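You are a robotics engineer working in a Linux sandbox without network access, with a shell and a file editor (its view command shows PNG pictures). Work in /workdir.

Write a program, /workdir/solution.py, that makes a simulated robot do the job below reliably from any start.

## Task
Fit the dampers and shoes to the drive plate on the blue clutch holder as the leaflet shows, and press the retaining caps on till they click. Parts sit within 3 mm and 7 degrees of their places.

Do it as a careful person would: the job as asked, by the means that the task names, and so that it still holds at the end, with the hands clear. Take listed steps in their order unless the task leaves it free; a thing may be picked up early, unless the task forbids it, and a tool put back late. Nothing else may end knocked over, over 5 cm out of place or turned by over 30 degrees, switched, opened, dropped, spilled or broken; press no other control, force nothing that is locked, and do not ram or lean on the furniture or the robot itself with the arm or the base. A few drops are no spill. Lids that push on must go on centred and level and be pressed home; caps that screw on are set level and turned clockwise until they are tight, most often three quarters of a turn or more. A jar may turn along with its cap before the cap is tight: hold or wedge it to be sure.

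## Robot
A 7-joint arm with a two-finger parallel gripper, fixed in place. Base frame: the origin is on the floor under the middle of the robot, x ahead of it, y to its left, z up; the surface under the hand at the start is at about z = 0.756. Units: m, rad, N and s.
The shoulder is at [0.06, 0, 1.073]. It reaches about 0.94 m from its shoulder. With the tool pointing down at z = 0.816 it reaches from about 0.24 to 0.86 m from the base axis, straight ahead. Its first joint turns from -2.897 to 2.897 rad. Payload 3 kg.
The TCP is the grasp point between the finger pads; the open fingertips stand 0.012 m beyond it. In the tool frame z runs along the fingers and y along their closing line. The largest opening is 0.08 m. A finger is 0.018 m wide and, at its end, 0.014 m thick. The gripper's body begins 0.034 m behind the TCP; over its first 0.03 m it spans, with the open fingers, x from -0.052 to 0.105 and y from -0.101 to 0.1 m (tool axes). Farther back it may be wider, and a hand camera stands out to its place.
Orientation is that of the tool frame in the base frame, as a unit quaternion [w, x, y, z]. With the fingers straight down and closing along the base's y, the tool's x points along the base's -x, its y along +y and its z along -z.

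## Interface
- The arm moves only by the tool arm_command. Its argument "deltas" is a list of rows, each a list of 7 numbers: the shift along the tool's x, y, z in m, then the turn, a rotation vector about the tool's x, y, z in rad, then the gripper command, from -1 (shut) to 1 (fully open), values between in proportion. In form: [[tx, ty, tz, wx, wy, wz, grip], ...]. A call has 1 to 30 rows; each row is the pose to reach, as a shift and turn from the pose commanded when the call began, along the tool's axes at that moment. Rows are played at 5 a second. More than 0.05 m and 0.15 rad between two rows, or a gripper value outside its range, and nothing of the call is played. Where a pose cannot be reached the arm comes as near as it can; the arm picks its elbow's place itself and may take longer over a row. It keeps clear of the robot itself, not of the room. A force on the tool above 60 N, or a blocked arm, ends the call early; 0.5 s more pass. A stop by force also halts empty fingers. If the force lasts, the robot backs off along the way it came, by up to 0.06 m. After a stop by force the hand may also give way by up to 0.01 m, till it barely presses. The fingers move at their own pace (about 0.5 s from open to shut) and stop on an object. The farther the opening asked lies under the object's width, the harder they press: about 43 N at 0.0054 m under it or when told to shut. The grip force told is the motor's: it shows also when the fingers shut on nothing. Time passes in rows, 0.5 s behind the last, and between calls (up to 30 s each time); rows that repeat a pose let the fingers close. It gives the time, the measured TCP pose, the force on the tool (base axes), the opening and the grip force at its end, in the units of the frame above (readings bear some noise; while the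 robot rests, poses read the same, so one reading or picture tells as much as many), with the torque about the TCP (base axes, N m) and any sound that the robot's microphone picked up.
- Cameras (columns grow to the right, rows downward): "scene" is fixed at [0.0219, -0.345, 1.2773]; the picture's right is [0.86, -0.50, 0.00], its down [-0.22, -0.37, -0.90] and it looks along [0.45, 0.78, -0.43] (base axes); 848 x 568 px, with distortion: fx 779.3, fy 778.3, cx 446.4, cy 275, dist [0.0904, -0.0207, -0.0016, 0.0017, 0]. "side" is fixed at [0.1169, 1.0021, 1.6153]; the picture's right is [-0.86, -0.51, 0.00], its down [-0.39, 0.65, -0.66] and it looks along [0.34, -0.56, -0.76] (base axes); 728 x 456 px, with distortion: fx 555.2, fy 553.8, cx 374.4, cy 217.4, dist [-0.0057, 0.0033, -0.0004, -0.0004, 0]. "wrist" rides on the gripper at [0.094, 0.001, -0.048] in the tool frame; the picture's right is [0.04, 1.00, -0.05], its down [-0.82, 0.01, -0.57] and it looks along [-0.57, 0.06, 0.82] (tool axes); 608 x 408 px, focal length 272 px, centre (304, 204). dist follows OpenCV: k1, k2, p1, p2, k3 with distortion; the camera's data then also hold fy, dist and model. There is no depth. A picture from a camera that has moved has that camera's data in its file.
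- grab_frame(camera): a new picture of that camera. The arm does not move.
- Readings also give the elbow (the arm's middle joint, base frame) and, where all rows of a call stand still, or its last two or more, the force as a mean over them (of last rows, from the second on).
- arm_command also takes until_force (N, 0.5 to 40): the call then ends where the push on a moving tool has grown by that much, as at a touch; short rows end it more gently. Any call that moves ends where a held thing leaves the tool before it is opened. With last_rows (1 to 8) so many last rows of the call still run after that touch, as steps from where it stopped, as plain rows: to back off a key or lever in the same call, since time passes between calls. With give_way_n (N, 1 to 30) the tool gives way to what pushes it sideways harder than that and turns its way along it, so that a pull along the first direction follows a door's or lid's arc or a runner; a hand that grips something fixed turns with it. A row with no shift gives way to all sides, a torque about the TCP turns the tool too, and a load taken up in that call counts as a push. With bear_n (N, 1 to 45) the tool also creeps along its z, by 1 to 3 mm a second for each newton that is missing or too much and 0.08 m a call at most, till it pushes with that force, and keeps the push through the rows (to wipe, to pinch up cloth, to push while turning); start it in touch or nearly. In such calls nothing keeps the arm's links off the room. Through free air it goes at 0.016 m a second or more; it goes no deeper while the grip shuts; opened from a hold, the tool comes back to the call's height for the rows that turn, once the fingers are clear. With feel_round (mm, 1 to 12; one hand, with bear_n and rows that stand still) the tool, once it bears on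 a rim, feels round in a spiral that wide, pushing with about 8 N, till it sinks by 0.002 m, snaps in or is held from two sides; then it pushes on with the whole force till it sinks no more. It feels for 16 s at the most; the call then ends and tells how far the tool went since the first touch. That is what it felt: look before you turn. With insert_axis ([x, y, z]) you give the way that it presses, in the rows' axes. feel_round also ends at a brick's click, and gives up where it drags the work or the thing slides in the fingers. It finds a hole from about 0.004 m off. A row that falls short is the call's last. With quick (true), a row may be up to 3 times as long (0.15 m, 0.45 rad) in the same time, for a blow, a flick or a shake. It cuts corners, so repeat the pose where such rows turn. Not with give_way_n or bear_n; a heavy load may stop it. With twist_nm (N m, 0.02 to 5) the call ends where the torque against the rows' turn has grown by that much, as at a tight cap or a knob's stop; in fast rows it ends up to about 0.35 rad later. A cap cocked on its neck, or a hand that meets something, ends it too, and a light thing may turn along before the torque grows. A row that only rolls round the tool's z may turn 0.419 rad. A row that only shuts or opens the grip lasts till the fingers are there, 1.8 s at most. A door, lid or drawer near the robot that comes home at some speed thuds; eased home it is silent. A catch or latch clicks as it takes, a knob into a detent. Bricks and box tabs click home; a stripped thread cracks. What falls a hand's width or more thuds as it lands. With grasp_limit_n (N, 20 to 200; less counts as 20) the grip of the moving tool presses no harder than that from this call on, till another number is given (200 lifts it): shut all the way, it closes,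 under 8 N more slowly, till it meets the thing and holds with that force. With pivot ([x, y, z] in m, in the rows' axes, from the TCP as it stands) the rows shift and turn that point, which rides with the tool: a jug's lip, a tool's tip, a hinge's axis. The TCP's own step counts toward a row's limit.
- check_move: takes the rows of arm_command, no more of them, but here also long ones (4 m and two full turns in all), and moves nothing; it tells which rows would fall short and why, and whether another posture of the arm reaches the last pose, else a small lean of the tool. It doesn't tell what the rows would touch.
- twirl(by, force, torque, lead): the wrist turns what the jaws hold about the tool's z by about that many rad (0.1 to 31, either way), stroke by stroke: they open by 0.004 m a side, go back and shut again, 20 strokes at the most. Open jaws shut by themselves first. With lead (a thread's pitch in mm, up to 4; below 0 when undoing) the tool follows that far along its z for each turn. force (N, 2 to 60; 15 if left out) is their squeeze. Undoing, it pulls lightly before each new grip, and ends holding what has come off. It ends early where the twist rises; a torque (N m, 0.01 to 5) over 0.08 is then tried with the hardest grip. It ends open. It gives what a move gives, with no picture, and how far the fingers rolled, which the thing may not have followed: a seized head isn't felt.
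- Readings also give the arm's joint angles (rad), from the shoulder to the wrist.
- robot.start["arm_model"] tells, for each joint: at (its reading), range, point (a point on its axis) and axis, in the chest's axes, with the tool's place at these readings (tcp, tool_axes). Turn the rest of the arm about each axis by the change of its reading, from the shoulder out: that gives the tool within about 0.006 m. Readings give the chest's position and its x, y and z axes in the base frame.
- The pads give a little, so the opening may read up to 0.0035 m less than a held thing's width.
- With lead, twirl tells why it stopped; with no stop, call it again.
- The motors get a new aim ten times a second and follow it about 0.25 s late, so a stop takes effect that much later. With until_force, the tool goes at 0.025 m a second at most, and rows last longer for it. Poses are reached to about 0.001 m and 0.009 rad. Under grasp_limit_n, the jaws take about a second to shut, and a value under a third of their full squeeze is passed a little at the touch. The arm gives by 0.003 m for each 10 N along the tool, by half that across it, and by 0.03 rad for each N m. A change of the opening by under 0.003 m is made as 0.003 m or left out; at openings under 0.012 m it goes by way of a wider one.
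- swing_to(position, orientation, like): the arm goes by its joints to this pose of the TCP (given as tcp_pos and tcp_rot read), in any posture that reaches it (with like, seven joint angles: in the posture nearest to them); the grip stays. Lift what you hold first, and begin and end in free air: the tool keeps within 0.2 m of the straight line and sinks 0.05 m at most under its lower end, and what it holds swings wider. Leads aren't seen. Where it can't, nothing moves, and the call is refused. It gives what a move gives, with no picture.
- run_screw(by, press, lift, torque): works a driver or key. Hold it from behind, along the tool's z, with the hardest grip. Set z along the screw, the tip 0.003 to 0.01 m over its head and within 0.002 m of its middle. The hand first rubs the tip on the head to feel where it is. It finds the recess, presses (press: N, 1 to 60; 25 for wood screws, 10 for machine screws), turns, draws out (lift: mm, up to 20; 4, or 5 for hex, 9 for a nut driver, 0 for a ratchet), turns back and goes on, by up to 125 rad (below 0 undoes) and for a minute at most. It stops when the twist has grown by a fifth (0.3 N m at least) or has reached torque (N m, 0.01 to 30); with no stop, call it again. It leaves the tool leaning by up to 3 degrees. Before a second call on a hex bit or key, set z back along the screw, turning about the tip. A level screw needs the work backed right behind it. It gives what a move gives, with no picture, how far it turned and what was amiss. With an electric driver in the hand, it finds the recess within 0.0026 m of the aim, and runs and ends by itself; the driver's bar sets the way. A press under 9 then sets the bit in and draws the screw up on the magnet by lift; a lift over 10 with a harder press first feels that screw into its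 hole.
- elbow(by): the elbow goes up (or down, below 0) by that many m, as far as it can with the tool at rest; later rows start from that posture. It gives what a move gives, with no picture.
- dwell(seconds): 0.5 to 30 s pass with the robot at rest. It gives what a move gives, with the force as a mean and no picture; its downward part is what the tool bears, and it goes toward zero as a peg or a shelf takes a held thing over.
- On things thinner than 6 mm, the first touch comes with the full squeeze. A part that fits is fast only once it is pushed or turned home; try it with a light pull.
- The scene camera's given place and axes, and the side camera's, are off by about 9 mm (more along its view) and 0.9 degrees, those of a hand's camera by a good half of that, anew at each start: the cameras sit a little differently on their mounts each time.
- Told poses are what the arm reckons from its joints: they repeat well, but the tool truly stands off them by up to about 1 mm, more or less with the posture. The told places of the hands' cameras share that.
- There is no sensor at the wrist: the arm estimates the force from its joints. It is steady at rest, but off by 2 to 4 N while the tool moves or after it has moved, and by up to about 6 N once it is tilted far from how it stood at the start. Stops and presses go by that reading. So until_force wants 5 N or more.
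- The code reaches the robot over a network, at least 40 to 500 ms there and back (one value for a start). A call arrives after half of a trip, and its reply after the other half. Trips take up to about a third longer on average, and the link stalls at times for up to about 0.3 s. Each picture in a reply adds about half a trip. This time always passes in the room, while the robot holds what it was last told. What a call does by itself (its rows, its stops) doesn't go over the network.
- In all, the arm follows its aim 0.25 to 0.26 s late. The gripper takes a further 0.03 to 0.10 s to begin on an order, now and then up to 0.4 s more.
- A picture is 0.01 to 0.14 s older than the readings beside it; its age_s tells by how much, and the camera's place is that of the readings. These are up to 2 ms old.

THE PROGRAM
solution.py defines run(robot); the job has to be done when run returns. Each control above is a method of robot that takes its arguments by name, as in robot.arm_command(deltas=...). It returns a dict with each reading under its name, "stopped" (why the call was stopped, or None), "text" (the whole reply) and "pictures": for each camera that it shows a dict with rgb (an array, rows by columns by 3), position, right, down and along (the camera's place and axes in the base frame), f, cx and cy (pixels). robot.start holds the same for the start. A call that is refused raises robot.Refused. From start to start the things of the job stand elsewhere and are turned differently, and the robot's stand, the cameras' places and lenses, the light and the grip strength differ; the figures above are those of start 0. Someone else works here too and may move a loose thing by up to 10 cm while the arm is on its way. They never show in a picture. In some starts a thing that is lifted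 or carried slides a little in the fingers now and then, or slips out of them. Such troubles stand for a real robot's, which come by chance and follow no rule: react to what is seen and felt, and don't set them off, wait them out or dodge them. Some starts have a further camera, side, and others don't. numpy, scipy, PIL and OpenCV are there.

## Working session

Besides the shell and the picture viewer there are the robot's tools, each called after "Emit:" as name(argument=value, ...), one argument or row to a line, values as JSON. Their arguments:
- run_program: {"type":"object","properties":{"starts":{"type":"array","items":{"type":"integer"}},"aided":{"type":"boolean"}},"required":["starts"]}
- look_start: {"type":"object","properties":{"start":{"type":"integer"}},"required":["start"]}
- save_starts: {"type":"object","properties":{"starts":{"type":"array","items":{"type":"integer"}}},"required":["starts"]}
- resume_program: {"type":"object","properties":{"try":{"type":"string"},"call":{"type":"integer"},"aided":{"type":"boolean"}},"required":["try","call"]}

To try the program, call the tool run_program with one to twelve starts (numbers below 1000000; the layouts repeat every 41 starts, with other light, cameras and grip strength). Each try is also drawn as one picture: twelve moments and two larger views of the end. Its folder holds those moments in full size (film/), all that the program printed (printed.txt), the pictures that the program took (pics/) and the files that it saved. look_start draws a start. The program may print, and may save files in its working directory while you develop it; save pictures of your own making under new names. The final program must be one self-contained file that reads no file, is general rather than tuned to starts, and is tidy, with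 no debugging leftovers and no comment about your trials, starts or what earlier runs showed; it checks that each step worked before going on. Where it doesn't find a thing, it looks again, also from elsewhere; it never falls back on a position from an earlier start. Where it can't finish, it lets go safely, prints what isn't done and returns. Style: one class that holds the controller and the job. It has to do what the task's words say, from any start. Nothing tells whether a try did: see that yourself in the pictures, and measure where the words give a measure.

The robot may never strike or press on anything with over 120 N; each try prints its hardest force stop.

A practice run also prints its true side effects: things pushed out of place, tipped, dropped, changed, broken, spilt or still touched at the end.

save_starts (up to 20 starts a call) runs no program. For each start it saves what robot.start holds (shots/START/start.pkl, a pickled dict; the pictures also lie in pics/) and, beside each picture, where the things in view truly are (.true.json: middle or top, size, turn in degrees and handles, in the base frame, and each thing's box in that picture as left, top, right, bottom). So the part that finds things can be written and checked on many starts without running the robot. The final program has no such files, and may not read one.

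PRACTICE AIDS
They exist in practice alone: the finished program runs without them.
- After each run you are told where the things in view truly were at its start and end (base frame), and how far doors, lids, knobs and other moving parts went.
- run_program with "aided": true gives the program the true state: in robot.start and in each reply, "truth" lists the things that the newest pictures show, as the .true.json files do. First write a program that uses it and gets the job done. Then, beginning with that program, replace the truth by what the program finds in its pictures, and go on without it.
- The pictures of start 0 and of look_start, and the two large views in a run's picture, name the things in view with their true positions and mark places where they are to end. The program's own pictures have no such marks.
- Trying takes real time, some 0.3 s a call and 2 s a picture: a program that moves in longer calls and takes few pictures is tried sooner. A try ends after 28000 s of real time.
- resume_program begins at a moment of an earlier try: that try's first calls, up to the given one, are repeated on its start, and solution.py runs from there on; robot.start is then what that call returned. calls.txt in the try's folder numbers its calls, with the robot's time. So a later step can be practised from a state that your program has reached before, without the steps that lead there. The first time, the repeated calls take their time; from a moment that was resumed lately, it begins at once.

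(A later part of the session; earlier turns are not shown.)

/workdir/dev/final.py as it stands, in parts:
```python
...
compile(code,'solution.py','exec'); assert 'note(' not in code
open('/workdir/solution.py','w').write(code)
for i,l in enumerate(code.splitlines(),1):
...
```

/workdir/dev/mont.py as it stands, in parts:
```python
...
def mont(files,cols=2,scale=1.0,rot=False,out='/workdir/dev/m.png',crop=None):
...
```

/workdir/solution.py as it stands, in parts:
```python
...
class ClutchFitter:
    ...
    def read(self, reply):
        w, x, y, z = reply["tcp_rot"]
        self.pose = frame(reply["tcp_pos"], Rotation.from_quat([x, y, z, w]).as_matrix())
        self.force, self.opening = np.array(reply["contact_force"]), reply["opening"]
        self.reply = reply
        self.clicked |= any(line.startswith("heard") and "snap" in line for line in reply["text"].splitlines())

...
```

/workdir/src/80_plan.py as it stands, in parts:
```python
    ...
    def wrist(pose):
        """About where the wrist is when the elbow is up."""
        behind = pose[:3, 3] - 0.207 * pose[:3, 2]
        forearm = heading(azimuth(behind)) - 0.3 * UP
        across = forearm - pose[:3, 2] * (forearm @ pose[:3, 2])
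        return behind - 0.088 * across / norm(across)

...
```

View /workdir/runs/032_start208/film.png

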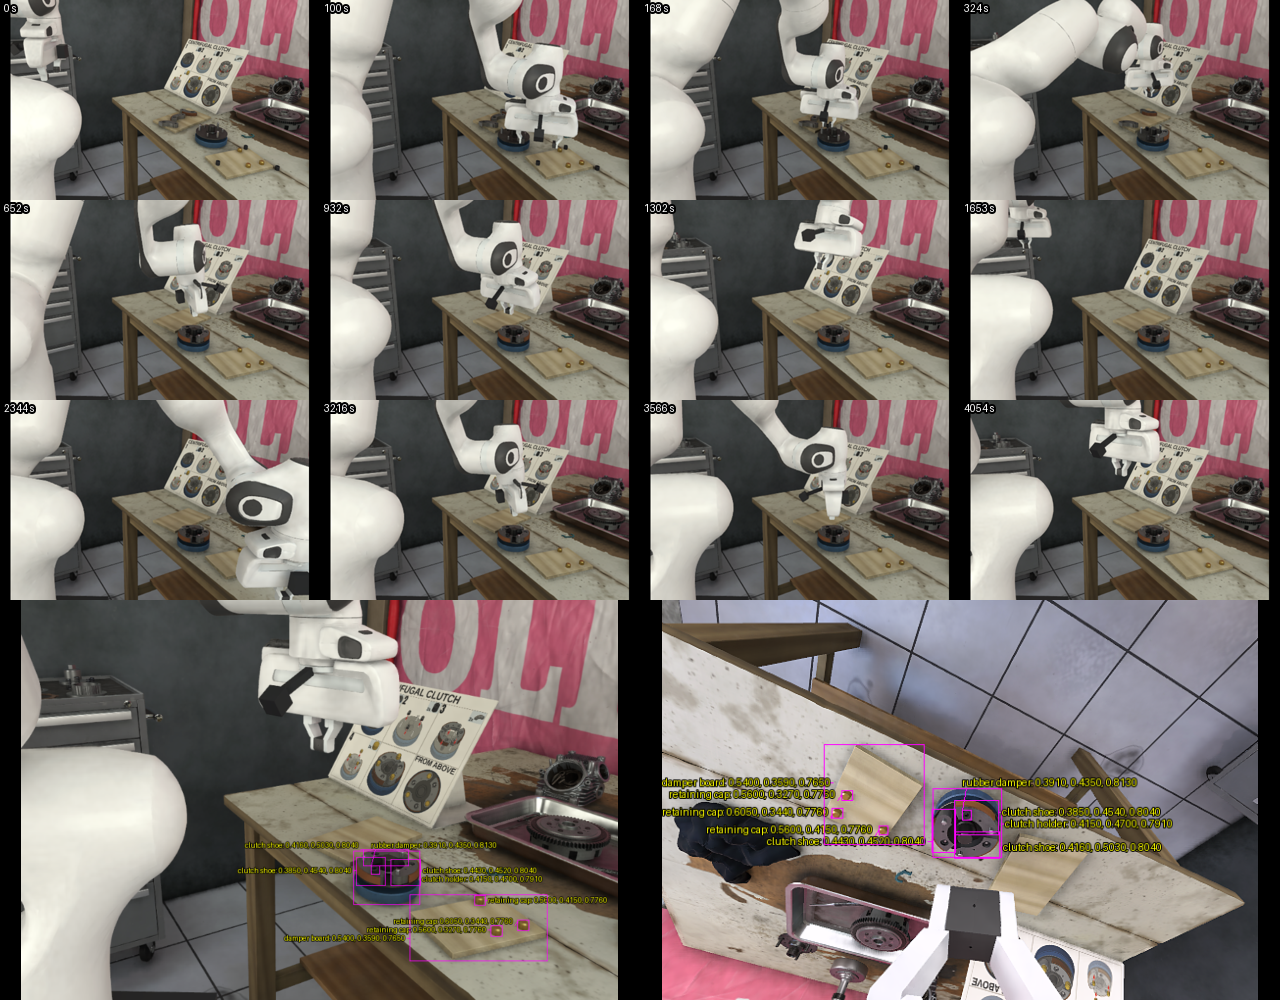

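```bash
cd /workdir/runs/032_start208 && ls pics | head -12; awk '/grab_frame/{n++; printf "%d:call%s@%s ", n, $1,$2} n>95{exit}' calls.txt; echo; sed -n 205,312p calls.txt | cut -c1-120 | awk '{printf "%s | ", $0}'; cat /workdir/dev/mont.py
```

```text
000_scene.json
000_scene.png
000_side.json
000_side.png
000_wrist.json
000_wrist.png
001_wrist.json
001_wrist.png
005_wrist.json
005_wrist.png
007_wrist.json
007_wrist.png
1:call1@0.1 2:call4@7.5 3:call6@10.1 4:call8@12.6 5:call10@15.0 6:call12@17.4 7:call14@19.7 8:call16@22.1 9:call18@24.5 10:call20@27.3 11:call22@30.0 12:call24@32.8 13:call26@35.6 14:call28@38.3 15:call31@44.0 16:call34@47.5 17:call37@51.2 18:call40@54.5 19:call43@58.2 20:call46@61.7 21:call50@96.2 22:call53@100.1 23:call56@102.8 24:call62@111.6 25:call65@114.8 26:call68@119.9 27:call70@122.5 28:call72@125.0 29:call75@130.2 30:call78@133.7 31:call81@137.4 32:call84@140.7 33:call87@144.3 34:call90@147.8 35:call94@158.7 36:call96@161.0 37:call109@182.3 38:call112@186.9 39:call115@190.8 40:call118@193.7 41:call124@202.3 42:call127@205.8 43:call129@208.1 44:call140@222.9 45:call143@227.1 46:call146@230.9 47:call149@235.9 48:call155@244.4 49:call158@248.6 50:call160@250.9 51:call171@266.0 52:call174@270.5 53:call177@274.4 54:call180@281.1 55:call186@289.0 56:call190@297.4 57:call192@299.4 58:call203@315.8 59:call206@320.1 60:call209@324.2 61:call213@331.8 62:call219@339.8 63:call223@349.9 64:call225@352.0 65:call248@390.3 66:call251@394.2 67:call254@397.5 68:call260@405.4 69:call264@413.3 70:call266@415.4 71:call276@430.2 72:call280@439.0 73:call283@442.9 74:call286@447.7 75:call292@455.8 76:call296@466.1 77:call298@468.2 78:call309@484.4 79:call312@490.2 80:call315@494.3 81:call318@500.2 82:call321@506.9 83:call323@509.3 84:call325@511.7 85:call327@514.1 86:call329@516.5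 87:call331@519.3 88:call333@522.0 89:call335@524.8 90:call337@527.6 91:call339@530.4 92:call343@554.9 93:call346@558.8 94:call349@577.1 95:call353@585.7 96:call356@614.9 
205 320.1 s arm_command | 206 320.1 s grab_frame | 207 320.4 s check_move | 208 324.1 s arm_command | 209 324.2 s grab_frame | 210 325.4 s check_move | 211 330.9 s arm_command | 212 331.7 s arm_command | 213 331.8 s grab_frame | 214 334.3 s arm_command | 215 335.3 s arm_command | 216 336.7 s arm_command | 217 338.1 s arm_command | 218 339.7 s arm_command | 219 339.8 s grab_frame | 220 340.2 s check_move | 221 345.6 s arm_command | 222 349.8 s arm_command | 223 349.9 s grab_frame | 224 351.9 s arm_command | 225 352.0 s grab_frame | 226 353.9 s arm_command | 227 355.1 s arm_command | 228 356.3 s arm_command | 229 357.5 s arm_command | 230 360.1 s arm_command | 231 361.4 s arm_command | 232 363.0 s arm_command | 233 364.6 s arm_command | 234 366.0 s arm_command | 235 367.4 s arm_command | 236 367.5 s check_move | 237 373.0 s arm_command | 238 374.8 s arm_command | 239 377.9 s arm_command | 240 379.1 s arm_command | 241 380.3 s arm_command | 242 381.7 s arm_command | 243 383.3 s arm_command | 244 384.9 s arm_command | 245 387.5 s arm_command | 246 387.6 s check_move | 247 390.2 s arm_command | 248 390.3 s grab_frame | 249 390.5 s check_move | 250 394.1 s arm_command | 251 394.2 s grab_frame | 252 395.2 s check_move | 253 397.4 s arm_command | 254 397.5 s grab_frame | 255 400.0 s arm_command | 256 401.0 s arm_command | 257 402.4 s arm_command | 258 403.6 s arm_command | 259 405.2 s arm_command | 260 405.4 s grab_frame | 261 405.7 s check_move | 262 411.2 s arm_command | 263 413.2 s arm_command | 264 413.3 s grab_frame | 265 415.3 s arm_command | 266 415.4 s grab_frame | 267 417.2 s arm_command | 268 418.4 s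 arm_command | 269 419.6 s arm_command | 270 420.8 s arm_command | 271 423.2 s arm_command | 272 424.5 s arm_command | 273 426.1 s arm_command | 274 427.7 s arm_command | 275 430.1 s arm_command | 276 430.2 s grab_frame | 277 430.9 s check_move | 278 436.3 s arm_command | 279 438.9 s arm_command | 280 439.0 s grab_frame | 281 439.2 s check_move | 282 442.8 s arm_command | 283 442.9 s grab_frame | 284 443.9 s check_move | 285 447.6 s arm_command | 286 447.7 s grab_frame | 287 450.3 s arm_command | 288 451.3 s arm_command | 289 452.7 s arm_command | 290 454.1 s arm_command | 291 455.7 s arm_command | 292 455.8 s grab_frame | 293 456.2 s check_move | 294 461.6 s arm_command | 295 466.0 s arm_command | 296 466.1 s grab_frame | 297 468.1 s arm_command | 298 468.2 s grab_frame | 299 470.0 s arm_command | 300 471.2 s arm_command | 301 472.4 s arm_command | 302 473.6 s arm_command | 303 475.1 s arm_command | 304 477.3 s arm_command | 305 478.6 s arm_command | 306 480.2 s arm_command | 307 481.8 s arm_command | 308 484.2 s arm_command | 309 484.4 s grab_frame | 310 485.3 s check_move | 311 490.1 s arm_command | 312 490.2 s grab_frame | import sys,cv2,numpy as np
def mont(files,cols=2,scale=1.0,rot=False,out='/workdir/dev/m.png',crop=None):
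    ims=[]
    for f in files:
        im=cv2.imread(f) if isinstance(f,str) else f
        if crop: im=im[crop[1]:crop[3],crop[0]:crop[2]]
        if rot: im=cv2.rotate(im,cv2.ROTATE_180)
        im=cv2.resize(im,None,fx=scale,fy=scale,interpolation=cv2.INTER_CUBIC if scale>1 else cv2.INTER_AREA)
        if isinstance(f,str): cv2.putText(im,'/'.join(f.split('/')[-3::2]),(3,14),0,0.45,(255,0,255),1)
        ims.append(im)
    h=max(i.shape[0] for i in ims); w=max(i.shape[1] for i in ims)
    ims=[np.pad(i,((0,h-i.shape[0]),(0,w-i.shape[1]),(0,0))) for i in ims]
    while len(ims)%cols: ims.append(np.zeros_like(ims[0]))
    cv2.imwrite(out,np.vstack([np.hstack(ims[i:i+cols]) for i in range(0,len(ims),cols)]))
if __name__=='__main__':
    mont(sys.argv[4:],int(sys.argv[1]),float(sys.argv[2]),sys.argv[3]=='1')
```

```bash
cd /workdir/runs/032_start208 && ls pics/*wrist.png | sed -n 62,84p | tr '\n' ' '; python /workdir/dev/mont.py 3 0.9 1 $(ls pics/*wrist.png | sort -V | sed -n 63,71p)
```

```text
pics/1078_wrist.png pics/1081_wrist.png pics/1083_wrist.png pics/1085_wrist.png pics/1087_wrist.png pics/1089_wrist.png pics/108_wrist.png pics/1091_wrist.png pics/1093_wrist.png pics/1095_wrist.png pics/1097_wrist.png pics/1099_wrist.png pics/1103_wrist.png pics/1106_wrist.png pics/1109_wrist.png pics/1112_wrist.png pics/1115_wrist.png pics/1118_wrist.png pics/1122_wrist.png pics/1125_wrist.png pics/1126_wrist.png pics/1129_wrist.png pics/1132_wrist.png 
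```

View /workdir/dev/m.png

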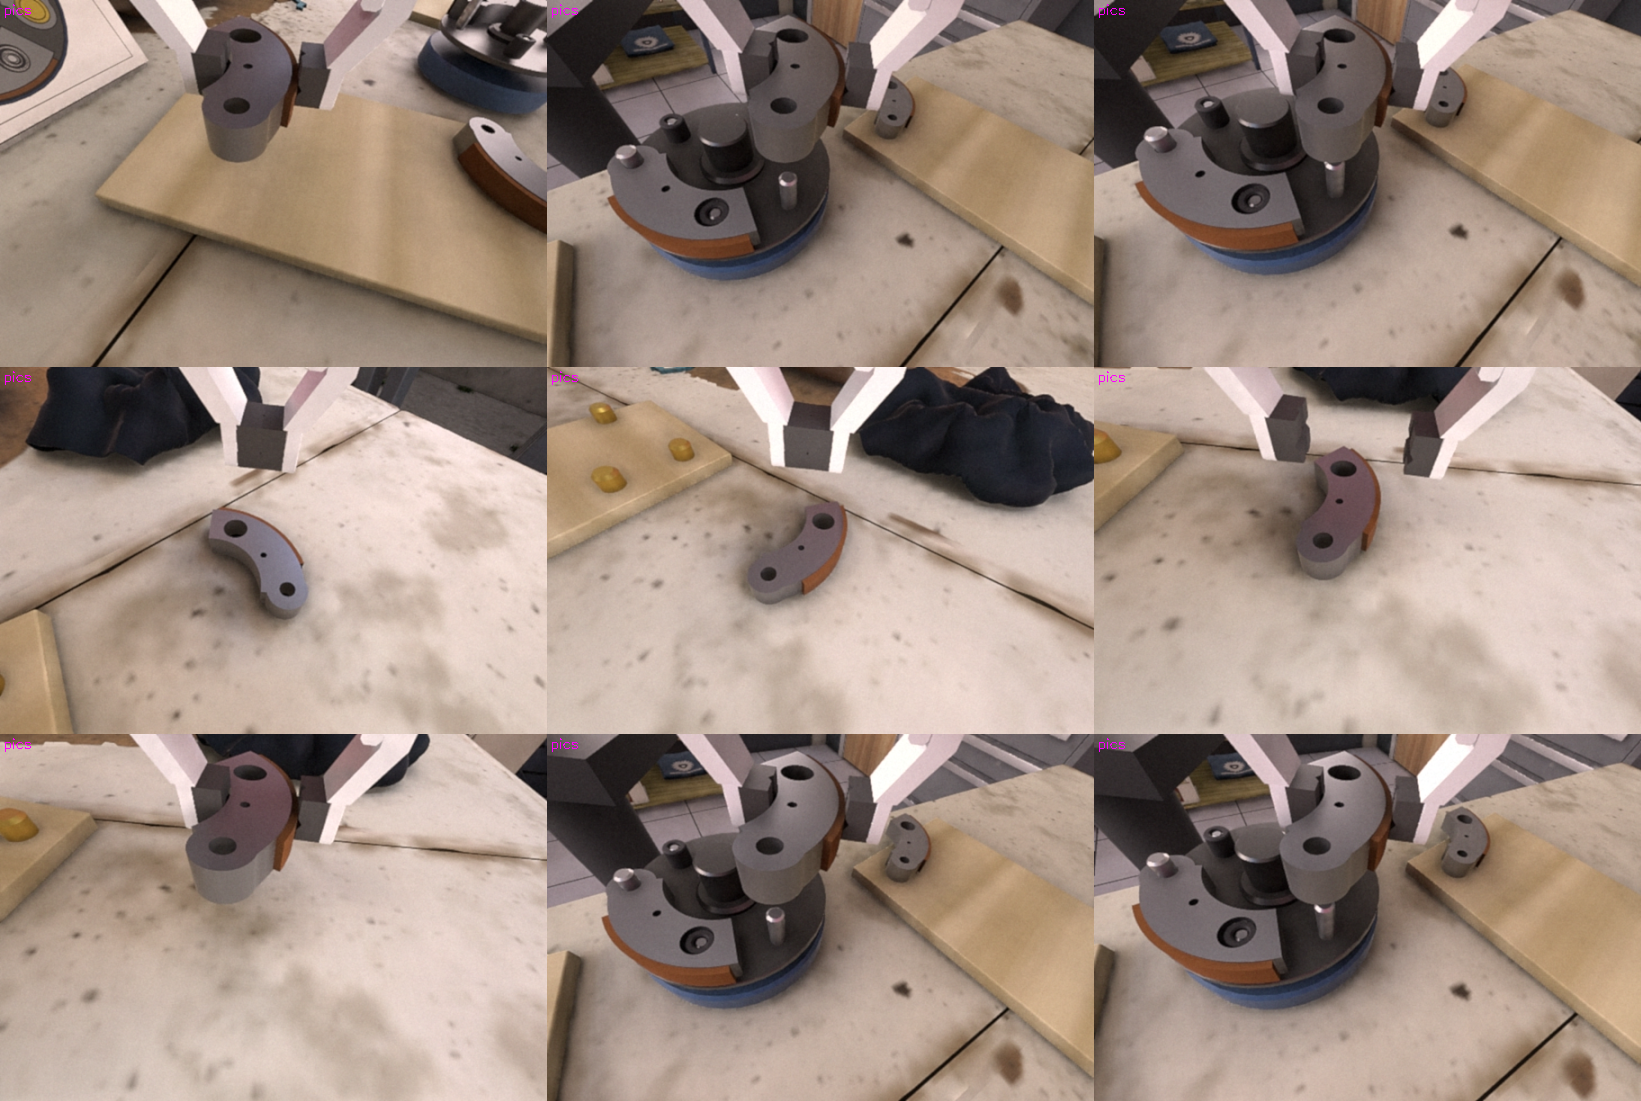

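```bash
cd /workdir/runs/032_start208 && python /workdir/dev/mont.py 3 0.9 1 $(ls pics/*wrist.png | sort -V | sed -n '72p;77,82p') $(ls pics/*wrist.png | sort -V | sed -n '100,101p')
```

```text
(no output)
```

View /workdir/dev/m.png

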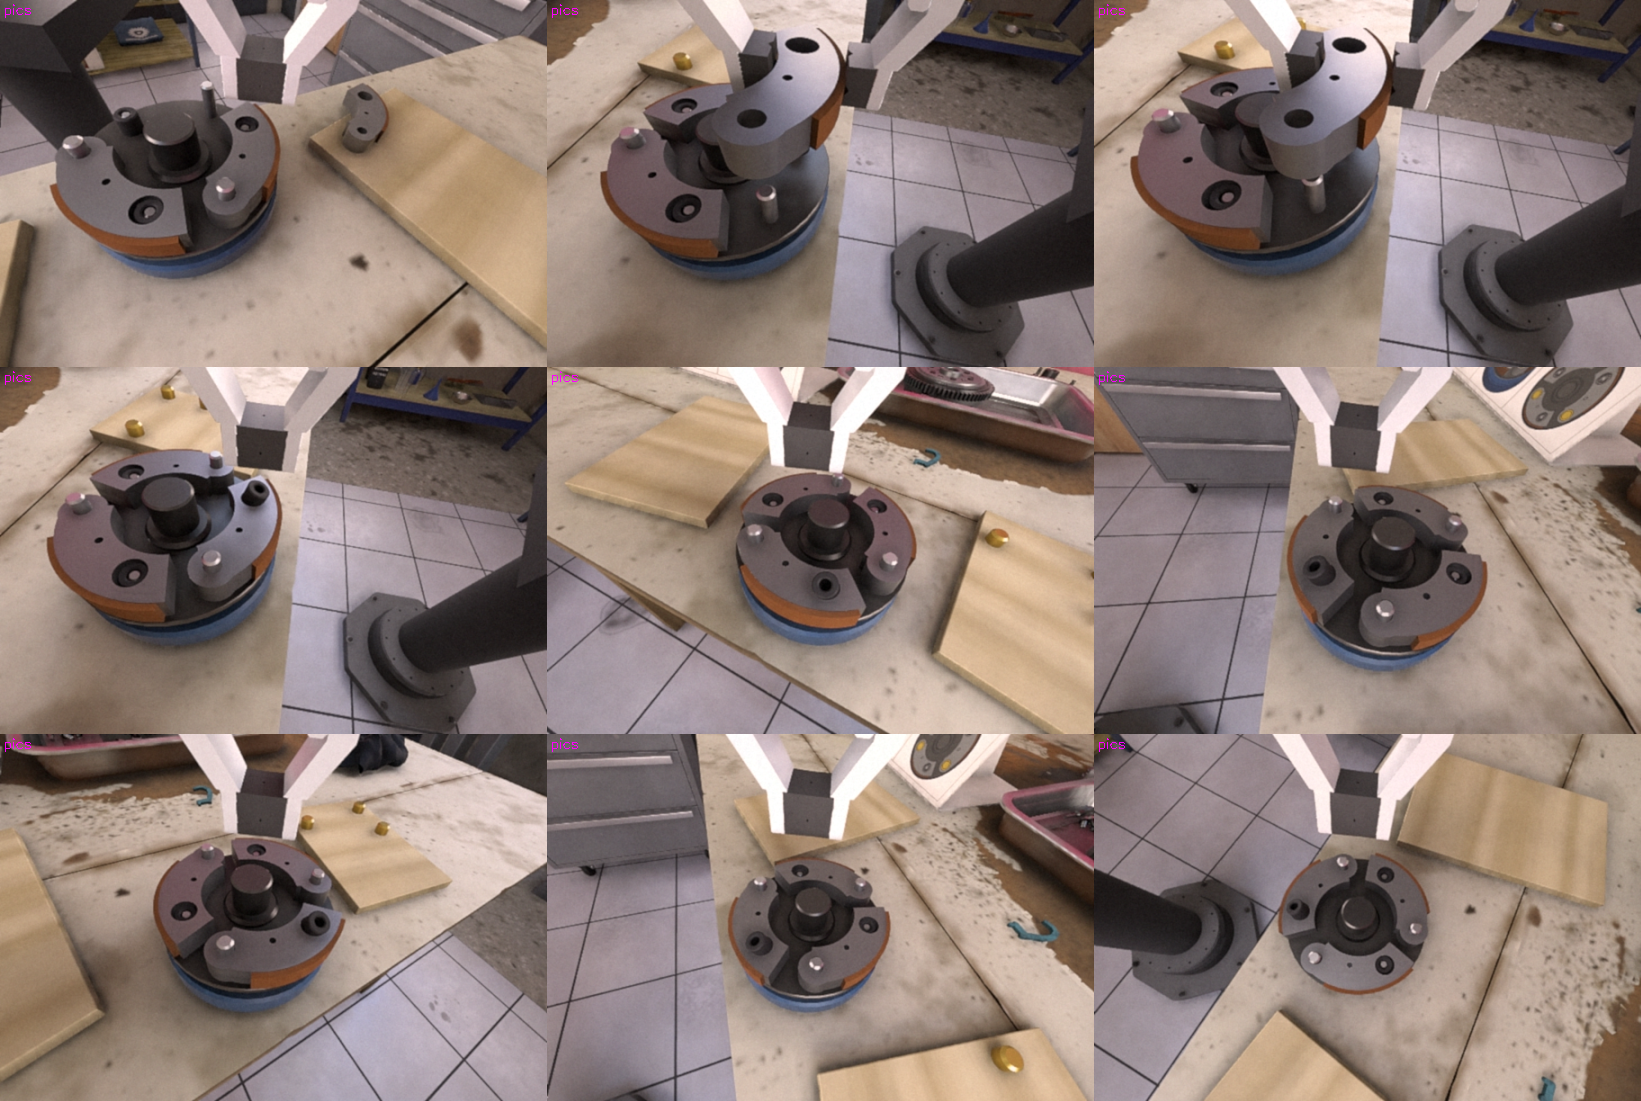

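```bash
cd /workdir; for d in runs/030_* runs/031_*; do echo -n "$(basename $d): "; awk '$2=="grip" && $4>20 {printf "%.1f(%.1f) ", $4-$3, $4}' $d/notes.txt; echo; done; cat src/80_plan.py
```

```text
030_start12: 0.5(26.2) 0.5(26.2) 0.5(26.2) 
030_start24: 0.2(26.2) 0.3(26.2) 0.0(26.2) 0.3(26.2) 
030_start25: 0.3(25.9) 0.3(25.9) 0.3(25.9) 
030_start26: 0.3(26.9) 0.7(26.9) 0.3(26.9) 
030_start28: -0.4(29.3) -0.7(29.3) 0.2(29.3) 0.5(29.3) -0.1(29.3) -0.4(29.3) -0.4(29.3) -0.4(29.3) -0.1(29.3) 
030_start33: 0.1(27.6) 0.1(27.6) 0.1(27.6) 
030_start35: -0.1(28.8) -0.1(28.8) -0.1(28.8) 
030_start38: 0.6(29.3) -0.1(29.3) 0.6(29.3) 
030_start39: 3.6(27.0) 0.5(27.0) 0.5(27.0) 0.1(27.0) 
030_start40: 0.5(26.3) 0.5(26.3) 0.3(26.3) 
031_start123: 0.0(26.9) -0.2(26.9) 0.0(26.9) 
031_start130: 0.0(27.6) 0.0(27.6) 0.0(27.6) 0.0(27.6) 
031_start133: 0.0(27.1) 0.2(27.1) 0.3(27.1) -0.3(27.1) 
031_start137: -0.1(29.3) -0.5(29.3) -0.1(29.3) -0.1(29.3) 
031_start139: 0.4(25.6) 0.3(25.6) 0.3(25.6) 
031_start140: 0.2(28.0) 0.2(28.0) -0.1(28.0) 
031_start141: 0.3(26.0) 0.4(26.0) 0.1(26.0) 
031_start151: -0.1(29.2) -0.6(29.2) -0.1(29.2) 0.4(29.2) 
031_start153: 0.1(27.4) 0.1(27.4) 0.1(27.4) 
031_start154: 0.1(25.9) 0.1(25.9) -0.4(25.9) 0.1(25.9) 
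031_start157: 0.4(25.9) 0.1(25.9) 0.4(25.9) 
031_start160: 0.3(26.2) -0.0(26.2) 0.3(26.2) 

    # ------------------------------------------------------------------ room and reach
    # Obstacles are points (x, y, z, the room to leave round them).

    @staticmethod
    def with_room(points, room):
        return np.c_[points, np.full(len(points), room)]

    @staticmethod
    def surface(shape):
        return np.vstack([arc(radius, z, np.array([x, y, 0]), count=13)[:-1]
                          for x, y, bottom, top, radius in shape.solids for z in (bottom, top)])

    def holder_surface(self):
        rings = [lathe([(PLATE.radius + 2, z) for z in (8, 22, PLATE.top - 2)])]
        rings += [arc(HUB.radius, z, count=13) for z in np.arange(PLATE.top + 6, HUB.top, 6)]
        rings += [arc(pin.radius, z, polar(pin.circle, pin.angle + 120 * station), count=9)
                  for pin in (PIVOT, PEG) for station in range(3) for z in np.arange(PLATE.top + 6, pin.top, 6)]
        rims = self.surface(self.holder_shape(self.fitted))
        return apply(self.holder, np.vstack([np.vstack(rings) * self.scale * MM, rims]))

    def obstacles(self, room=0.0, without=None):
        groups = [self.scenery, *self.blocks]
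        groups += [self.with_room(apply(part.pose, self.surface(self.part_shape(part.kind))), 0.002)
                   for part in self.loose if part is not without]
        if self.holder is not None:
            groups.append(self.with_room(self.holder_surface(), 0.0022))
        return np.vstack(groups) + [0, 0, 0, room]

    @staticmethod
    def wrist(pose):
        """About where the wrist is when the elbow is up."""
        behind = pose[:3, 3] - 0.207 * pose[:3, 2]
        forearm = heading(azimuth(behind)) - 0.3 * UP
        across = forearm - pose[:3, 2] * (forearm @ pose[:3, 2])
        return behind - 0.088 * across / norm(across)

    def within_reach(self, pose):
        turned = self.posture(pose)[3]
        return norm(self.wrist(pose) - SHOULDER) < WRIST_REACH and WRIST_TURN[0] < turned < WRIST_TURN[1]

    def hand_boxes(self, pose, width):
        """The hand, with the way its fingers close, as boxes (least corner, greatest corner) in the tool frame."""
        half, (x, y, z) = width / 2 / MM, self.mount[:3, 3] / MM
        wrist = apply(inv(pose), self.wrist(pose)) / MM
        return np.array([[(-9, -half - 14.5, -6), (9, half + 14.5, 12)],
                         [(-10, -half - 22, -14), (10, half + 22, -6)],
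                         [(-11, -half - 28, -34), (11, half + 28, -14)],
                         [(-24, -102, -47), (24, 102, -34)],
                         [(-52, -104, -130), (36, 104, -47)],
                         [(30, y - 25, -115), (x + 15, y + 25, z + 1)],
                         [(-55, -55, -290), (55, 55, -130)],
                         [wrist - 55, wrist + 55]]) * MM

    def crowding(self, pose, width, obstacles):
        """0 with twice the room asked for, 1 with just that room, 4 and more in touch."""
        boxes = self.hand_boxes(pose, width)
        local = apply(inv(pose), obstacles[:, :3])
        near = ((local > boxes[:, 0].min(0) - 0.04) & (local < boxes[:, 1].max(0) + 2 * obstacles[:, 3:])).all(1)
        local = local[near, None]
        gaps = np.maximum(boxes[:, 0] - local, local - boxes[:, 1]).max(2) / obstacles[near, 3:]
        above = (boxes * pose[2, :3]).min(1).sum(1) + pose[2, 3] - self.bench
        above[0] *= 2
        gaps = np.minimum(gaps.min(0, initial=2), above / 0.0015)
        return ((2 - gaps) ** 2 - 4 * gaps.clip(max=0)).sum()

    def choose(self, options, obstacles, limit=12):
        """The option with the least cost and crowding that the arm can get to."""
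        rated = []
        for option in sorted(options, key=lambda option: option.cost):
            if len(rated) >= 12 and option.cost > rated[11][0]:
                break
            if self.within_reach(option.pose):
                rated.append((option.cost + self.crowding(option.pose, option.width, obstacles), option))
                rated.sort(key=lambda entry: entry[0])
        for total, option in rated[:25]:
            if total - option.cost < limit and self.can_travel(option.pose):
                option.total = total
                return option
        raise LookupError("there is no room or reach for the hand")

    @staticmethod
    def posture(pose):
        """Bearing, distance and height from the shoulder, and the hand's angles from that bearing."""
        place, (yaw, pitch, roll), middle = pose[:3, 3], hand_angles(pose), np.mean(WRIST_TURN)
        turned = wrap(yaw - azimuth(place) - middle) + middle
        return np.array([azimuth(place), apart(place), place[2], turned, pitch, roll])

    def routes(self, goal):
        """Ways round the shoulder to a pose: direct first, then ever higher and drawn in."""
        start, end = self.posture(self.aim), self.posture(goal)
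        for height, inward in ((0, 0), (0.115, 0), (0.115, 0.06), (0.16, 0.12), (0.3, 0.12)):
            vias = [np.r_[key[0], max(key[1] - inward, min(key[1], 0.36)), max(key[2], self.bench + height), key[3:]]
                    for key in (start, end)]
            way = [self.aim]
            for a, b in zip([start, *vias], [*vias, end]):
                length, angle = norm((b - a)[:3] * [a[1], 1, 1]), abs(b - a)[[0, 3, 4, 5]].sum()
                count = int(np.ceil(max(length / 0.03, angle / 0.11)))
                for bearing, distance, z, yaw, pitch, roll in np.linspace(a, b, count + 1)[1:]:
                    place = [*(SHOULDER + distance * heading(bearing))[:2], z]
                    pose = frame(place, hand(bearing + yaw, pitch, roll))
                    excess = max(0, norm(self.wrist(pose) - SHOULDER) - WRIST_REACH)
                    way += self.line(way[-1], shifted(pose, -excess * heading(bearing)), 0.04)
            yield way[1:] + self.line(way[-1], goal)

    def route(self, goal):
        obstacles, rated = self.obstacles(room=0.003), []
        if self.held is not None:
            obstacles = np.vstack([obstacles, obstacles + [0, 0, 0.012, 0]])
        for way in self.routes(goal):
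            crowding = [self.crowding(pose, self.width, obstacles) for pose in [self.aim, *way]]
            excess = max(crowding) - max(crowding[0], crowding[-1])
            places = np.array([pose[:3, 3] for pose in way])
            midway = np.minimum(apart(places, self.aim[:3, 3]), apart(places, goal[:3, 3])) > 0.04
            if (places[midway, 2] > self.bench + 0.11).all():
                if excess < 0.2:
                    return way
                rated.append((excess, way))
        return min(rated, key=lambda entry: entry[0])[1]

    def can_travel(self, goal):
        way = self.route(goal)
        text = self.robot.check_move(deltas=self.rows(way[::-(len(way) // 28 + 1)][::-1]))["text"]
        self.note("check", text=text)
        return "fall short" not in text

    def travel(self, goal):
        self.follow(self.route(goal))

    # ------------------------------------------------------------------ grasps
    # A grasp is ready if the part can be fitted as it is then held. gap is the room between the
    # open fingers and the part, and spare is how far short of its depth the hand may stop.

    def small_grasps(self, part):
        """Grasps across a damper or cap; one that is not upright is taken so that pitching the hand stands it up."""
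        axis, centre = part.pose[:3, 2], part.pose[:3, 3]
        height = centre[2] - apply(part.pose, self.part_shape(part.kind).edges[0][0])[:, 2].min()
        level, unavoidable = abs(axis[2]) > 0.95, max(tilt(part.pose) - 1.55, 0) * (part.kind == "cap")
        skews = np.radians(np.arange(0, 180, 7.5) if level else [0, 14, -14, 28, -28, 76, 90, 104])
        pitches = np.radians([0, -15, -23, -29, 15, 30, 42, 50])
        for skew, end, pitch, roll in itertools.product(skews, (0, np.pi), pitches, (0, 0.11, -0.11, 0.18, -0.18)):
            if level and pitch and roll:
                continue
            yaw = np.arctan2(axis[1], axis[0]) + end + skew
            rotation = turn(roll * heading(yaw)) @ hand(yaw, pitch)
            left = abs(self.righting_pitch(part.kind, rotation.T @ axis)[1])
            cost = 8 * np.clip(left - unavoidable - 0.15, 0, 0.7) + 5 * abs(skew) * (not level)
            cost = min(cost, 7) + 10 * abs(roll)
            cost += 0.15 * abs(wrap(yaw - azimuth(centre))) + 0.3 * abs(pitch)
            for (x, z, risk), gap in itertools.product(self.holds(height - 0.018 * abs(roll), pitch), (0.009, 0.005)):
                ready = level and left < 0.1 and x == pitch == roll == 0
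                yield Record(pose=frame(centre - rotation @ [x, 0, z], rotation), ready=ready, away=UP, gap=gap,
                             spare=0.003, width=2 * RADIUS[part.kind] * self.scale * MM + gap,
                             cost=cost + risk + 3 * (not ready) + 0.3 * (gap < 0.009))

    @staticmethod
    def holds(height, pitch):
        """Where on the pads (x, z, at what risk) a point at a height can be held with the fingertips off the ground."""
        if not pitch:
            return [(x, FINGERTIP + 0.0025 - height, abs(x) > 0.006) for x in (0, -0.0055, 0.0055, -0.008, 0.008)]
        rise, sine = height - 0.0015, abs(np.sin(pitch))
        x = max(0.009 - rise / 2 / sine, 0)
        return [(-np.sign(pitch) * x, FINGERTIP - (rise - (0.009 - x) * sine) / np.cos(pitch), 0)]

    @staticmethod
    def righting_pitch(kind, axis):
        """The hand's pitch that best stands up an axis held in it, and the lean that is left."""
        needed = wrap(np.arctan2(axis[0], -axis[2]) - 0.18, np.pi if kind == "damper" else 2 * np.pi) + 0.18
        if kind == "shoe" and 2 < needed < 2.72:
            return 1.48, needed - 1.48
        pitch = np.clip(wrap(needed, np.pi) if kind == "shoe" else needed, -0.5, 0.87)
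        return pitch, needed - pitch

    def shoe_grasps(self, part):
        """Grasps across a shoe's arc, as deep as may be.

        An overturned shoe is taken so that pitching the hand balances it on one end, leaning toward its underside.
        """
        size, face = self.scale * MM, np.sign(part.pose[2, 2])
        inner, outer = np.sqrt((SHOE.inner * size) ** 2 - 0.009 ** 2), SHOE.lining * size
        seats = [self.holder @ self.seat("shoe", station) for station in self.open_stations("shoe")]
        angles, pitches = (42, 34, 50, 26, 60, 70, 14, 82), np.radians([0, 10, -10, 20, -20, 30, -27, -32, 40, 48])
        for angle, back, pitch, roll in itertools.product(angles, (0, 1), pitches, (0, 0.12, -0.12, 0.25, -0.25)):
            if face < 0 and pitch < -0.3 and (angle != 34 + 16 * back or pitch > -0.4 or roll):
                continue
            rotation = turn(polar(np.pi * (face < 0), angle)) @ hand(np.radians(angle + 90 + 180 * back), pitch, roll)
            cost = ((angle - 42) / 30) ** 2 + 8 * abs(roll)
            cost += 0.7 * back + 1.5 * abs(pitch) if face > 0 else min(15 * (pitch + 0.56), 4 + abs(pitch))
            deepest = HEIGHT["shoe"] * size - 0.003 - 0.009 * abs(np.sin(pitch)) - 0.03 * abs(roll)
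            for depth, gap in itertools.product({0.0065, max(0.0065, deepest)}, (0.012, 0.006)):
                tips = polar((inner + outer) / 2, angle) - polar(*SHOE.middle) * size
                tips += face * (HEIGHT["shoe"] / 2 * size - depth) * UP
                hold = frame(tips - FINGERTIP * rotation[:, 2], rotation)
                ready = face > 0 and -0.2 < pitch < 0.4 and abs(roll) < 0.2 and 20 < angle < 75
                ready = ready and any(self.within_reach(seat @ hold) for seat in seats)
                yield Record(pose=part.pose @ hold, ready=ready, away=face * part.pose[:3, 2], gap=gap,
                             spare=depth - 0.004, width=outer - inner + gap,
                             cost=cost + 2 * (not ready) + 150 * (0.012 - depth) + (gap < 0.012))

    def face_grasps(self, part):
        """Grasps from above by the faces of a shoe that stands on its edge."""
        across = np.arctan2(part.pose[1, 2], part.pose[0, 2]) + np.pi / 2
        for yaw, aside, gap in itertools.product((across, across + np.pi), (0, 0.012, -0.012), (0.016, 0.006)):
            place = part.pose[:3, 3] + FINGERTIP * UP + aside * heading(across)
            yield Record(pose=frame(place, hand(yaw)), ready=False, away=UP, gap=gap, spare=0.003,
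                         width=HEIGHT["shoe"] * self.scale * MM + gap, cost=50 * abs(aside) + (gap < 0.016))
```

```bash
cd /workdir && cat > dev/probe.py <<'EOF'
import numpy as np
def run(robot):
    s = robot.start
    print({k: s.get(k) for k in ('time_s', 'tcp_pos', 'tcp_rot', 'contact_force', 'wrist_torque', 'opening', 'grip_force', 'stopped')})
    r = robot.grab_frame(camera="wrist")
    for t in r.get('truth', []):
        if any(w in t['name'] for w in ('shoe', 'rubber', 'holder')): print(t['name'], np.round(t.get('centre'), 4), t.get('turn'), t.get('tilt'), t.get('size'))
EOF
cp dev/probe.py solution.py
```

```text
(no output)
```

Emit:
resume_program(
  try="032_start208",
  call=304,
  aided=true,
)

```text
start 208: the program ran to its end; ended at 478 s after 1 calls; force stops 0; side effects: cl shoe0 is still touched; picture: runs/033_start208/film.png
truly, at the start (base frame, m): clutch holder middle [0.482, 0.499, 0.791], turned -42.0 degrees; rubber damper middle [0.648, 0.332, 0.766], turned 37.0 degrees; clutch shoe middle [0.334, 0.595, 0.778], turned 36.0 degrees; rubber damper middle [0.473, 0.333, 0.777], turned -67.0 degrees; clutch shoe middle [0.374, 0.661, 0.778], turned 90.0 degrees; rubber damper middle [0.584, 0.431, 0.777], turned -174.0 degrees; clutch shoe middle [0.422, 0.719, 0.778], turned -160.0 degrees; retaining cap middle [0.56, 0.415, 0.776], turned -117.0 degrees; retaining cap middle [0.561, 0.327, 0.776], turned 19.0 degrees; retaining cap middle [0.605, 0.344, 0.776], turned -63.0 degrees
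truly, at the end (base frame, m): clutch holder middle [0.412, 0.468, 0.791], turned -44.0 degrees; rubber damper middle [0.451, 0.466, 0.803], turned 47.0 degrees; clutch shoe middle [0.383, 0.453, 0.809], turned 166.0 degrees; rubber damper middle [0.394, 0.502, 0.803], turned -22.0 degrees; clutch shoe middle [0.441, 0.45, 0.804], turned -75.0 degrees; rubber damper middle [0.392, 0.435, 0.803], turned 179.0 degrees; clutch shoe middle [0.414, 0.501, 0.804], turned 45.0 degrees; retaining cap middle [0.56, 0.415, 0.776], turned -117.0 degrees; retaining cap middle [0.56, 0.327, 0.776], turned 19.0 degrees; retaining cap middle [0.605, 0.344, 0.776], turned -63.0 degrees; damper board middle [0.54, 0.359, 0.765], turned -68.0 degrees; shoe board middle [0.394, 0.671, 0.765], turned -48.0 degrees; broken clip middle [0.629, 0.542, 0.762], turned -64.0 degrees
{'time_s': 477.3, 'tcp_pos': [0.38, 0.4442, 0.8167], 'tcp_rot': [0.0, 0.453, 0.891, -0.004], 'contact_force': [-0.3, 1.0, -2.6], 'wrist_torque': [-0.13, -0.14, 0.3], 'opening': 0.0264, 'grip_force': 51.7, 'stopped': None}
clutch holder [0.412 0.468 0.791] None 0 [0.113, 0.113, 0.062]
rubber damper [0.451 0.466 0.803] None 0 [0.013, 0.013, 0.013]
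clutch shoe [0.383 0.453 0.809] None 0 [0.056, 0.064, 0.015]
rubber damper [0.394 0.502 0.803] None 0 [0.013, 0.013, 0.013]
clutch shoe [0.441 0.45  0.804] None 0 [0.056, 0.064, 0.015]
rubber damper [0.392 0.435 0.803] None 0 [0.013, 0.013, 0.013]
clutch shoe [0.414 0.501 0.804] None 0 [0.056, 0.064, 0.015]
shoe board [0.394 0.671 0.765] None 0 [0.13, 0.216, 0.011]
```

```bash
cd /workdir && cat > dev/probe.py <<'EOF'
import numpy as np
BY = 0.003
def show(robot, s, tag):
    r = robot.grab_frame(camera="wrist")
    T = r.get('truth', [])
    near = lambda w, p: min([t for t in T if w in t['name']], key=lambda t: np.linalg.norm(np.array(t['centre'][:2]) - p), default=None)
    out = [near('holder', [0, 0]), near('clutch shoe', [.383, .453]), near('rubber', [.392, .435])]
    print(tag, s['tcp_pos'], s['contact_force'], s['opening'], s['grip_force'], [(list(t['centre']), t.get('tilt')) for t in out if t])
def run(robot):
    s = robot.start
    show(robot, s, 'start')
    g = (s['opening'] + BY) / 0.04 - 1
    show(robot, robot.arm_command(deltas=[[0, 0, 0, 0, 0, 0, g]] * 3, grasp_limit_n=200), 'open')
    show(robot, robot.arm_command(deltas=[[0, 0, -0.0032 * i, 0, 0, 0, g] for i in range(1, 6)]), 'up16')
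    show(robot, robot.arm_command(deltas=[[0, 0, -0.008 * i, 0, 0, 0, g] for i in (1, 2, 3, 3, 3)]), 'up40')
    show(robot, robot.arm_command(deltas=[[0, 0, 0, 0, 0, 0, -1]] * 3, grasp_limit_n=20), 'shut')
EOF
cp dev/probe.py solution.py
```

```text
(no output)
```

Emit:
resume_program(
  try="032_start208",
  call=304,
  aided=true,
)

```text
start 208: the program ran to its end; ended at 484 s after 9 calls; force stops 0; side effects: cl shoe0 is still touched; picture: runs/034_start208/film.png
truly, at the start (base frame, m): clutch holder middle [0.482, 0.499, 0.791], turned -42.0 degrees; rubber damper middle [0.648, 0.332, 0.766], turned 37.0 degrees; clutch shoe middle [0.334, 0.595, 0.778], turned 36.0 degrees; rubber damper middle [0.473, 0.333, 0.777], turned -67.0 degrees; clutch shoe middle [0.374, 0.661, 0.778], turned 90.0 degrees; rubber damper middle [0.584, 0.431, 0.777], turned -174.0 degrees; clutch shoe middle [0.422, 0.719, 0.778], turned -160.0 degrees; retaining cap middle [0.56, 0.415, 0.776], turned -117.0 degrees; retaining cap middle [0.561, 0.327, 0.776], turned 19.0 degrees; retaining cap middle [0.605, 0.344, 0.776], turned -63.0 degrees
truly, at the end (base frame, m): clutch holder middle [0.415, 0.47, 0.791], turned -44.0 degrees; rubber damper middle [0.454, 0.468, 0.803], turned 47.0 degrees; clutch shoe middle [0.384, 0.453, 0.843], turned 165.0 degrees; rubber damper middle [0.397, 0.504, 0.803], turned -22.0 degrees; clutch shoe middle [0.443, 0.452, 0.804], turned -75.0 degrees; rubber damper middle [0.394, 0.437, 0.803], turned -176.0 degrees; clutch shoe middle [0.416, 0.503, 0.804], turned 45.0 degrees; retaining cap middle [0.56, 0.415, 0.776], turned -117.0 degrees; retaining cap middle [0.56, 0.327, 0.776], turned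 19.0 degrees; retaining cap middle [0.605, 0.344, 0.776], turned -63.0 degrees; damper board middle [0.54, 0.359, 0.765], turned -68.0 degrees; shoe board middle [0.394, 0.671, 0.765], turned -48.0 degrees; broken clip middle [0.629, 0.542, 0.762], turned -64.0 degrees
start [0.38, 0.4442, 0.8167] [-0.3, 1.0, -2.6] 0.0264 51.7 [([0.412, 0.468, 0.791], 0), ([0.383, 0.453, 0.809], 0), ([0.392, 0.435, 0.803], 0)]
open [0.3803, 0.4448, 0.8175] [1.2, -0.2, 2.6] 0.0294 1.2 [([0.415, 0.47, 0.791], 0), ([0.385, 0.454, 0.804], 0), ([0.394, 0.437, 0.803], 0)]
up16 [0.3801, 0.4447, 0.8319] [1.5, 1.9, -3.3] 0.0297 0.7 [([0.415, 0.47, 0.791], 0), ([0.385, 0.454, 0.819], 1), ([0.394, 0.437, 0.803], 0)]
up40 [0.3801, 0.4444, 0.8554] [-0.4, 1.0, -2.6] 0.0294 0.1 [([0.415, 0.47, 0.791], 0), ([0.385, 0.454, 0.842], 2), ([0.394, 0.437, 0.803], 0)]
shut [0.38, 0.4445, 0.8563] [-0.1, 1.1, -0.9] 0.0267 20.8 [([0.415, 0.47, 0.791], 0), ([0.384, 0.453, 0.843], 2), ([0.394, 0.437, 0.803], 0)]
```

```bash
cd /workdir/runs/034_start208 && ls pics/*wrist.png | tail -6; python - <<'EOF'
import sys,glob; sys.path.insert(0,'/workdir/dev')
from mont import mont
f=sorted(glob.glob('pics/*wrist.png'),key=lambda s:int(s.split('/')[1].split('_')[0]))[-5:]
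mont(f,3,2.0,True,crop=(210,190,450,408))
EOF
```

```text
pics/346_wrist.png
pics/348_wrist.png
pics/350_wrist.png
pics/352_wrist.png
pics/354_wrist.png
```

View /workdir/dev/m.png

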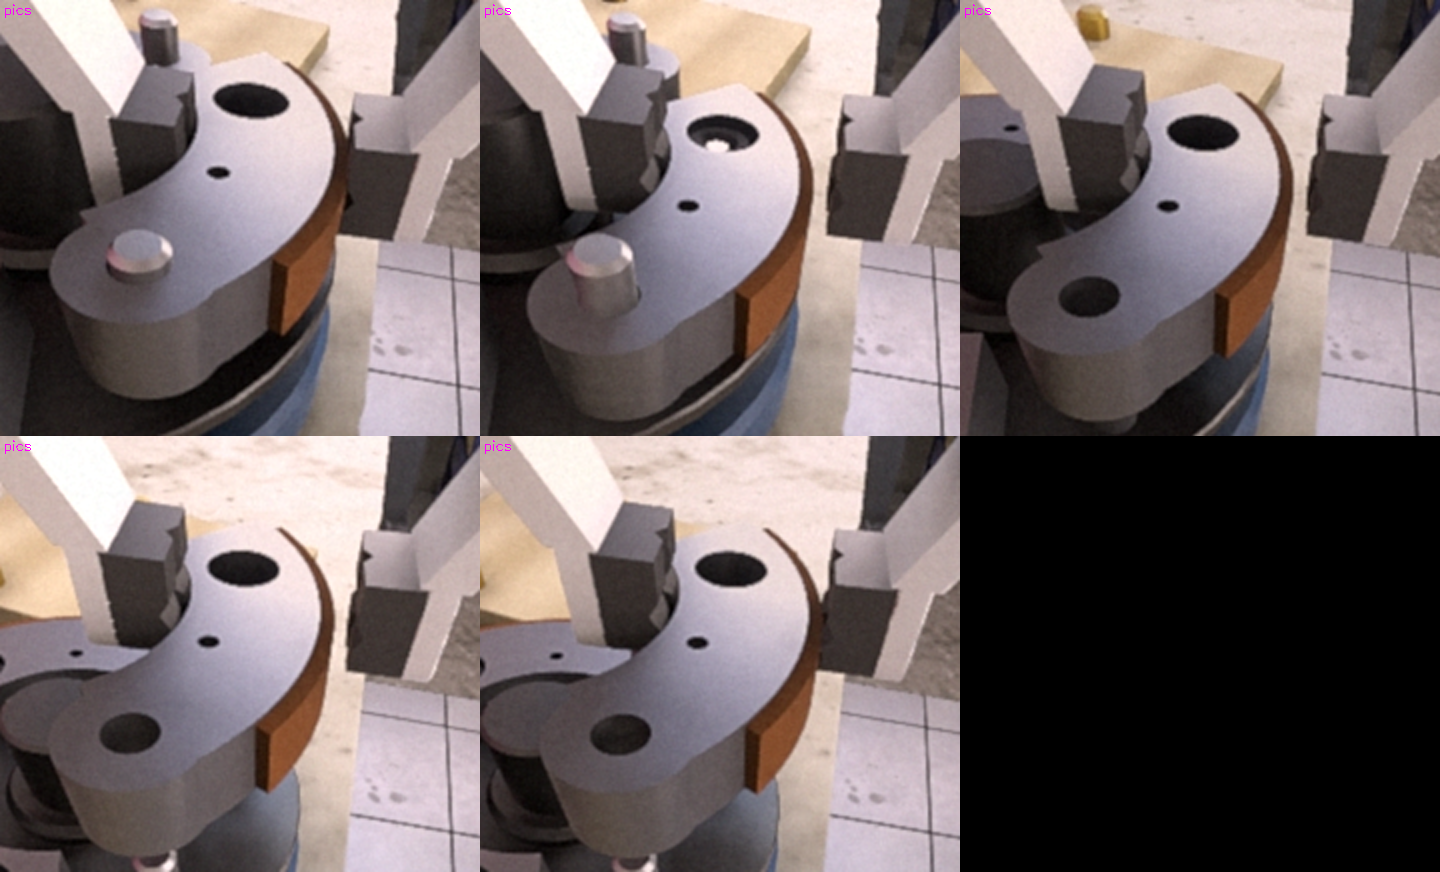

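```bash
cd /workdir; cat > dev/probe.py <<'EOF'
import numpy as np
from scipy.spatial.transform import Rotation
def show(robot, s, tag):
    r = robot.grab_frame(camera="wrist")
    T = r.get('truth', [])
    near = lambda w, p: min([t for t in T if w in t['name']], key=lambda t: np.linalg.norm(np.array(t['centre'][:2]) - p), default=None)
    out = [near('holder', [0, 0]), near('clutch shoe', P0), near('rubber', P0)]
    print(tag, s['tcp_pos'], s['contact_force'], s['opening'], s['grip_force'], [list(t['centre']) for t in out if t])
    return s
def run(robot):
    global P0
    s = robot.start; P0 = np.array(s['tcp_pos'][:2])
    show(robot, s, 'start')
    G = lambda by: (s['opening'] + by) / 0.04 - 1
    def cmd(tag, rows, g, **k): return show(robot, robot.arm_command(deltas=[list(r) + [0] * (6 - len(r)) + [g] for r in rows], **k), tag)
    still = [[0]] * 3
    #STEPS
    cmd('up16', [[0, 0, -0.0032 * i] for i in range(1, 6)], g)
    cmd('up40', [[0, 0, -0.008 * i] for i in (1, 2, 3, 3, 3)], g)
EOF
cat > dev/pr.py <<'EOF'
import sys
open('/workdir/solution.py','w').write(open('/workdir/dev/probe.py').read().replace('#STEPS', sys.argv[1]))
EOF
python dev/pr.py "cmd('relax', still, -1, grasp_limit_n=20); g = G(0.003); cmd('open', still, g, grasp_limit_n=20)"
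```

```text
(no output)
```

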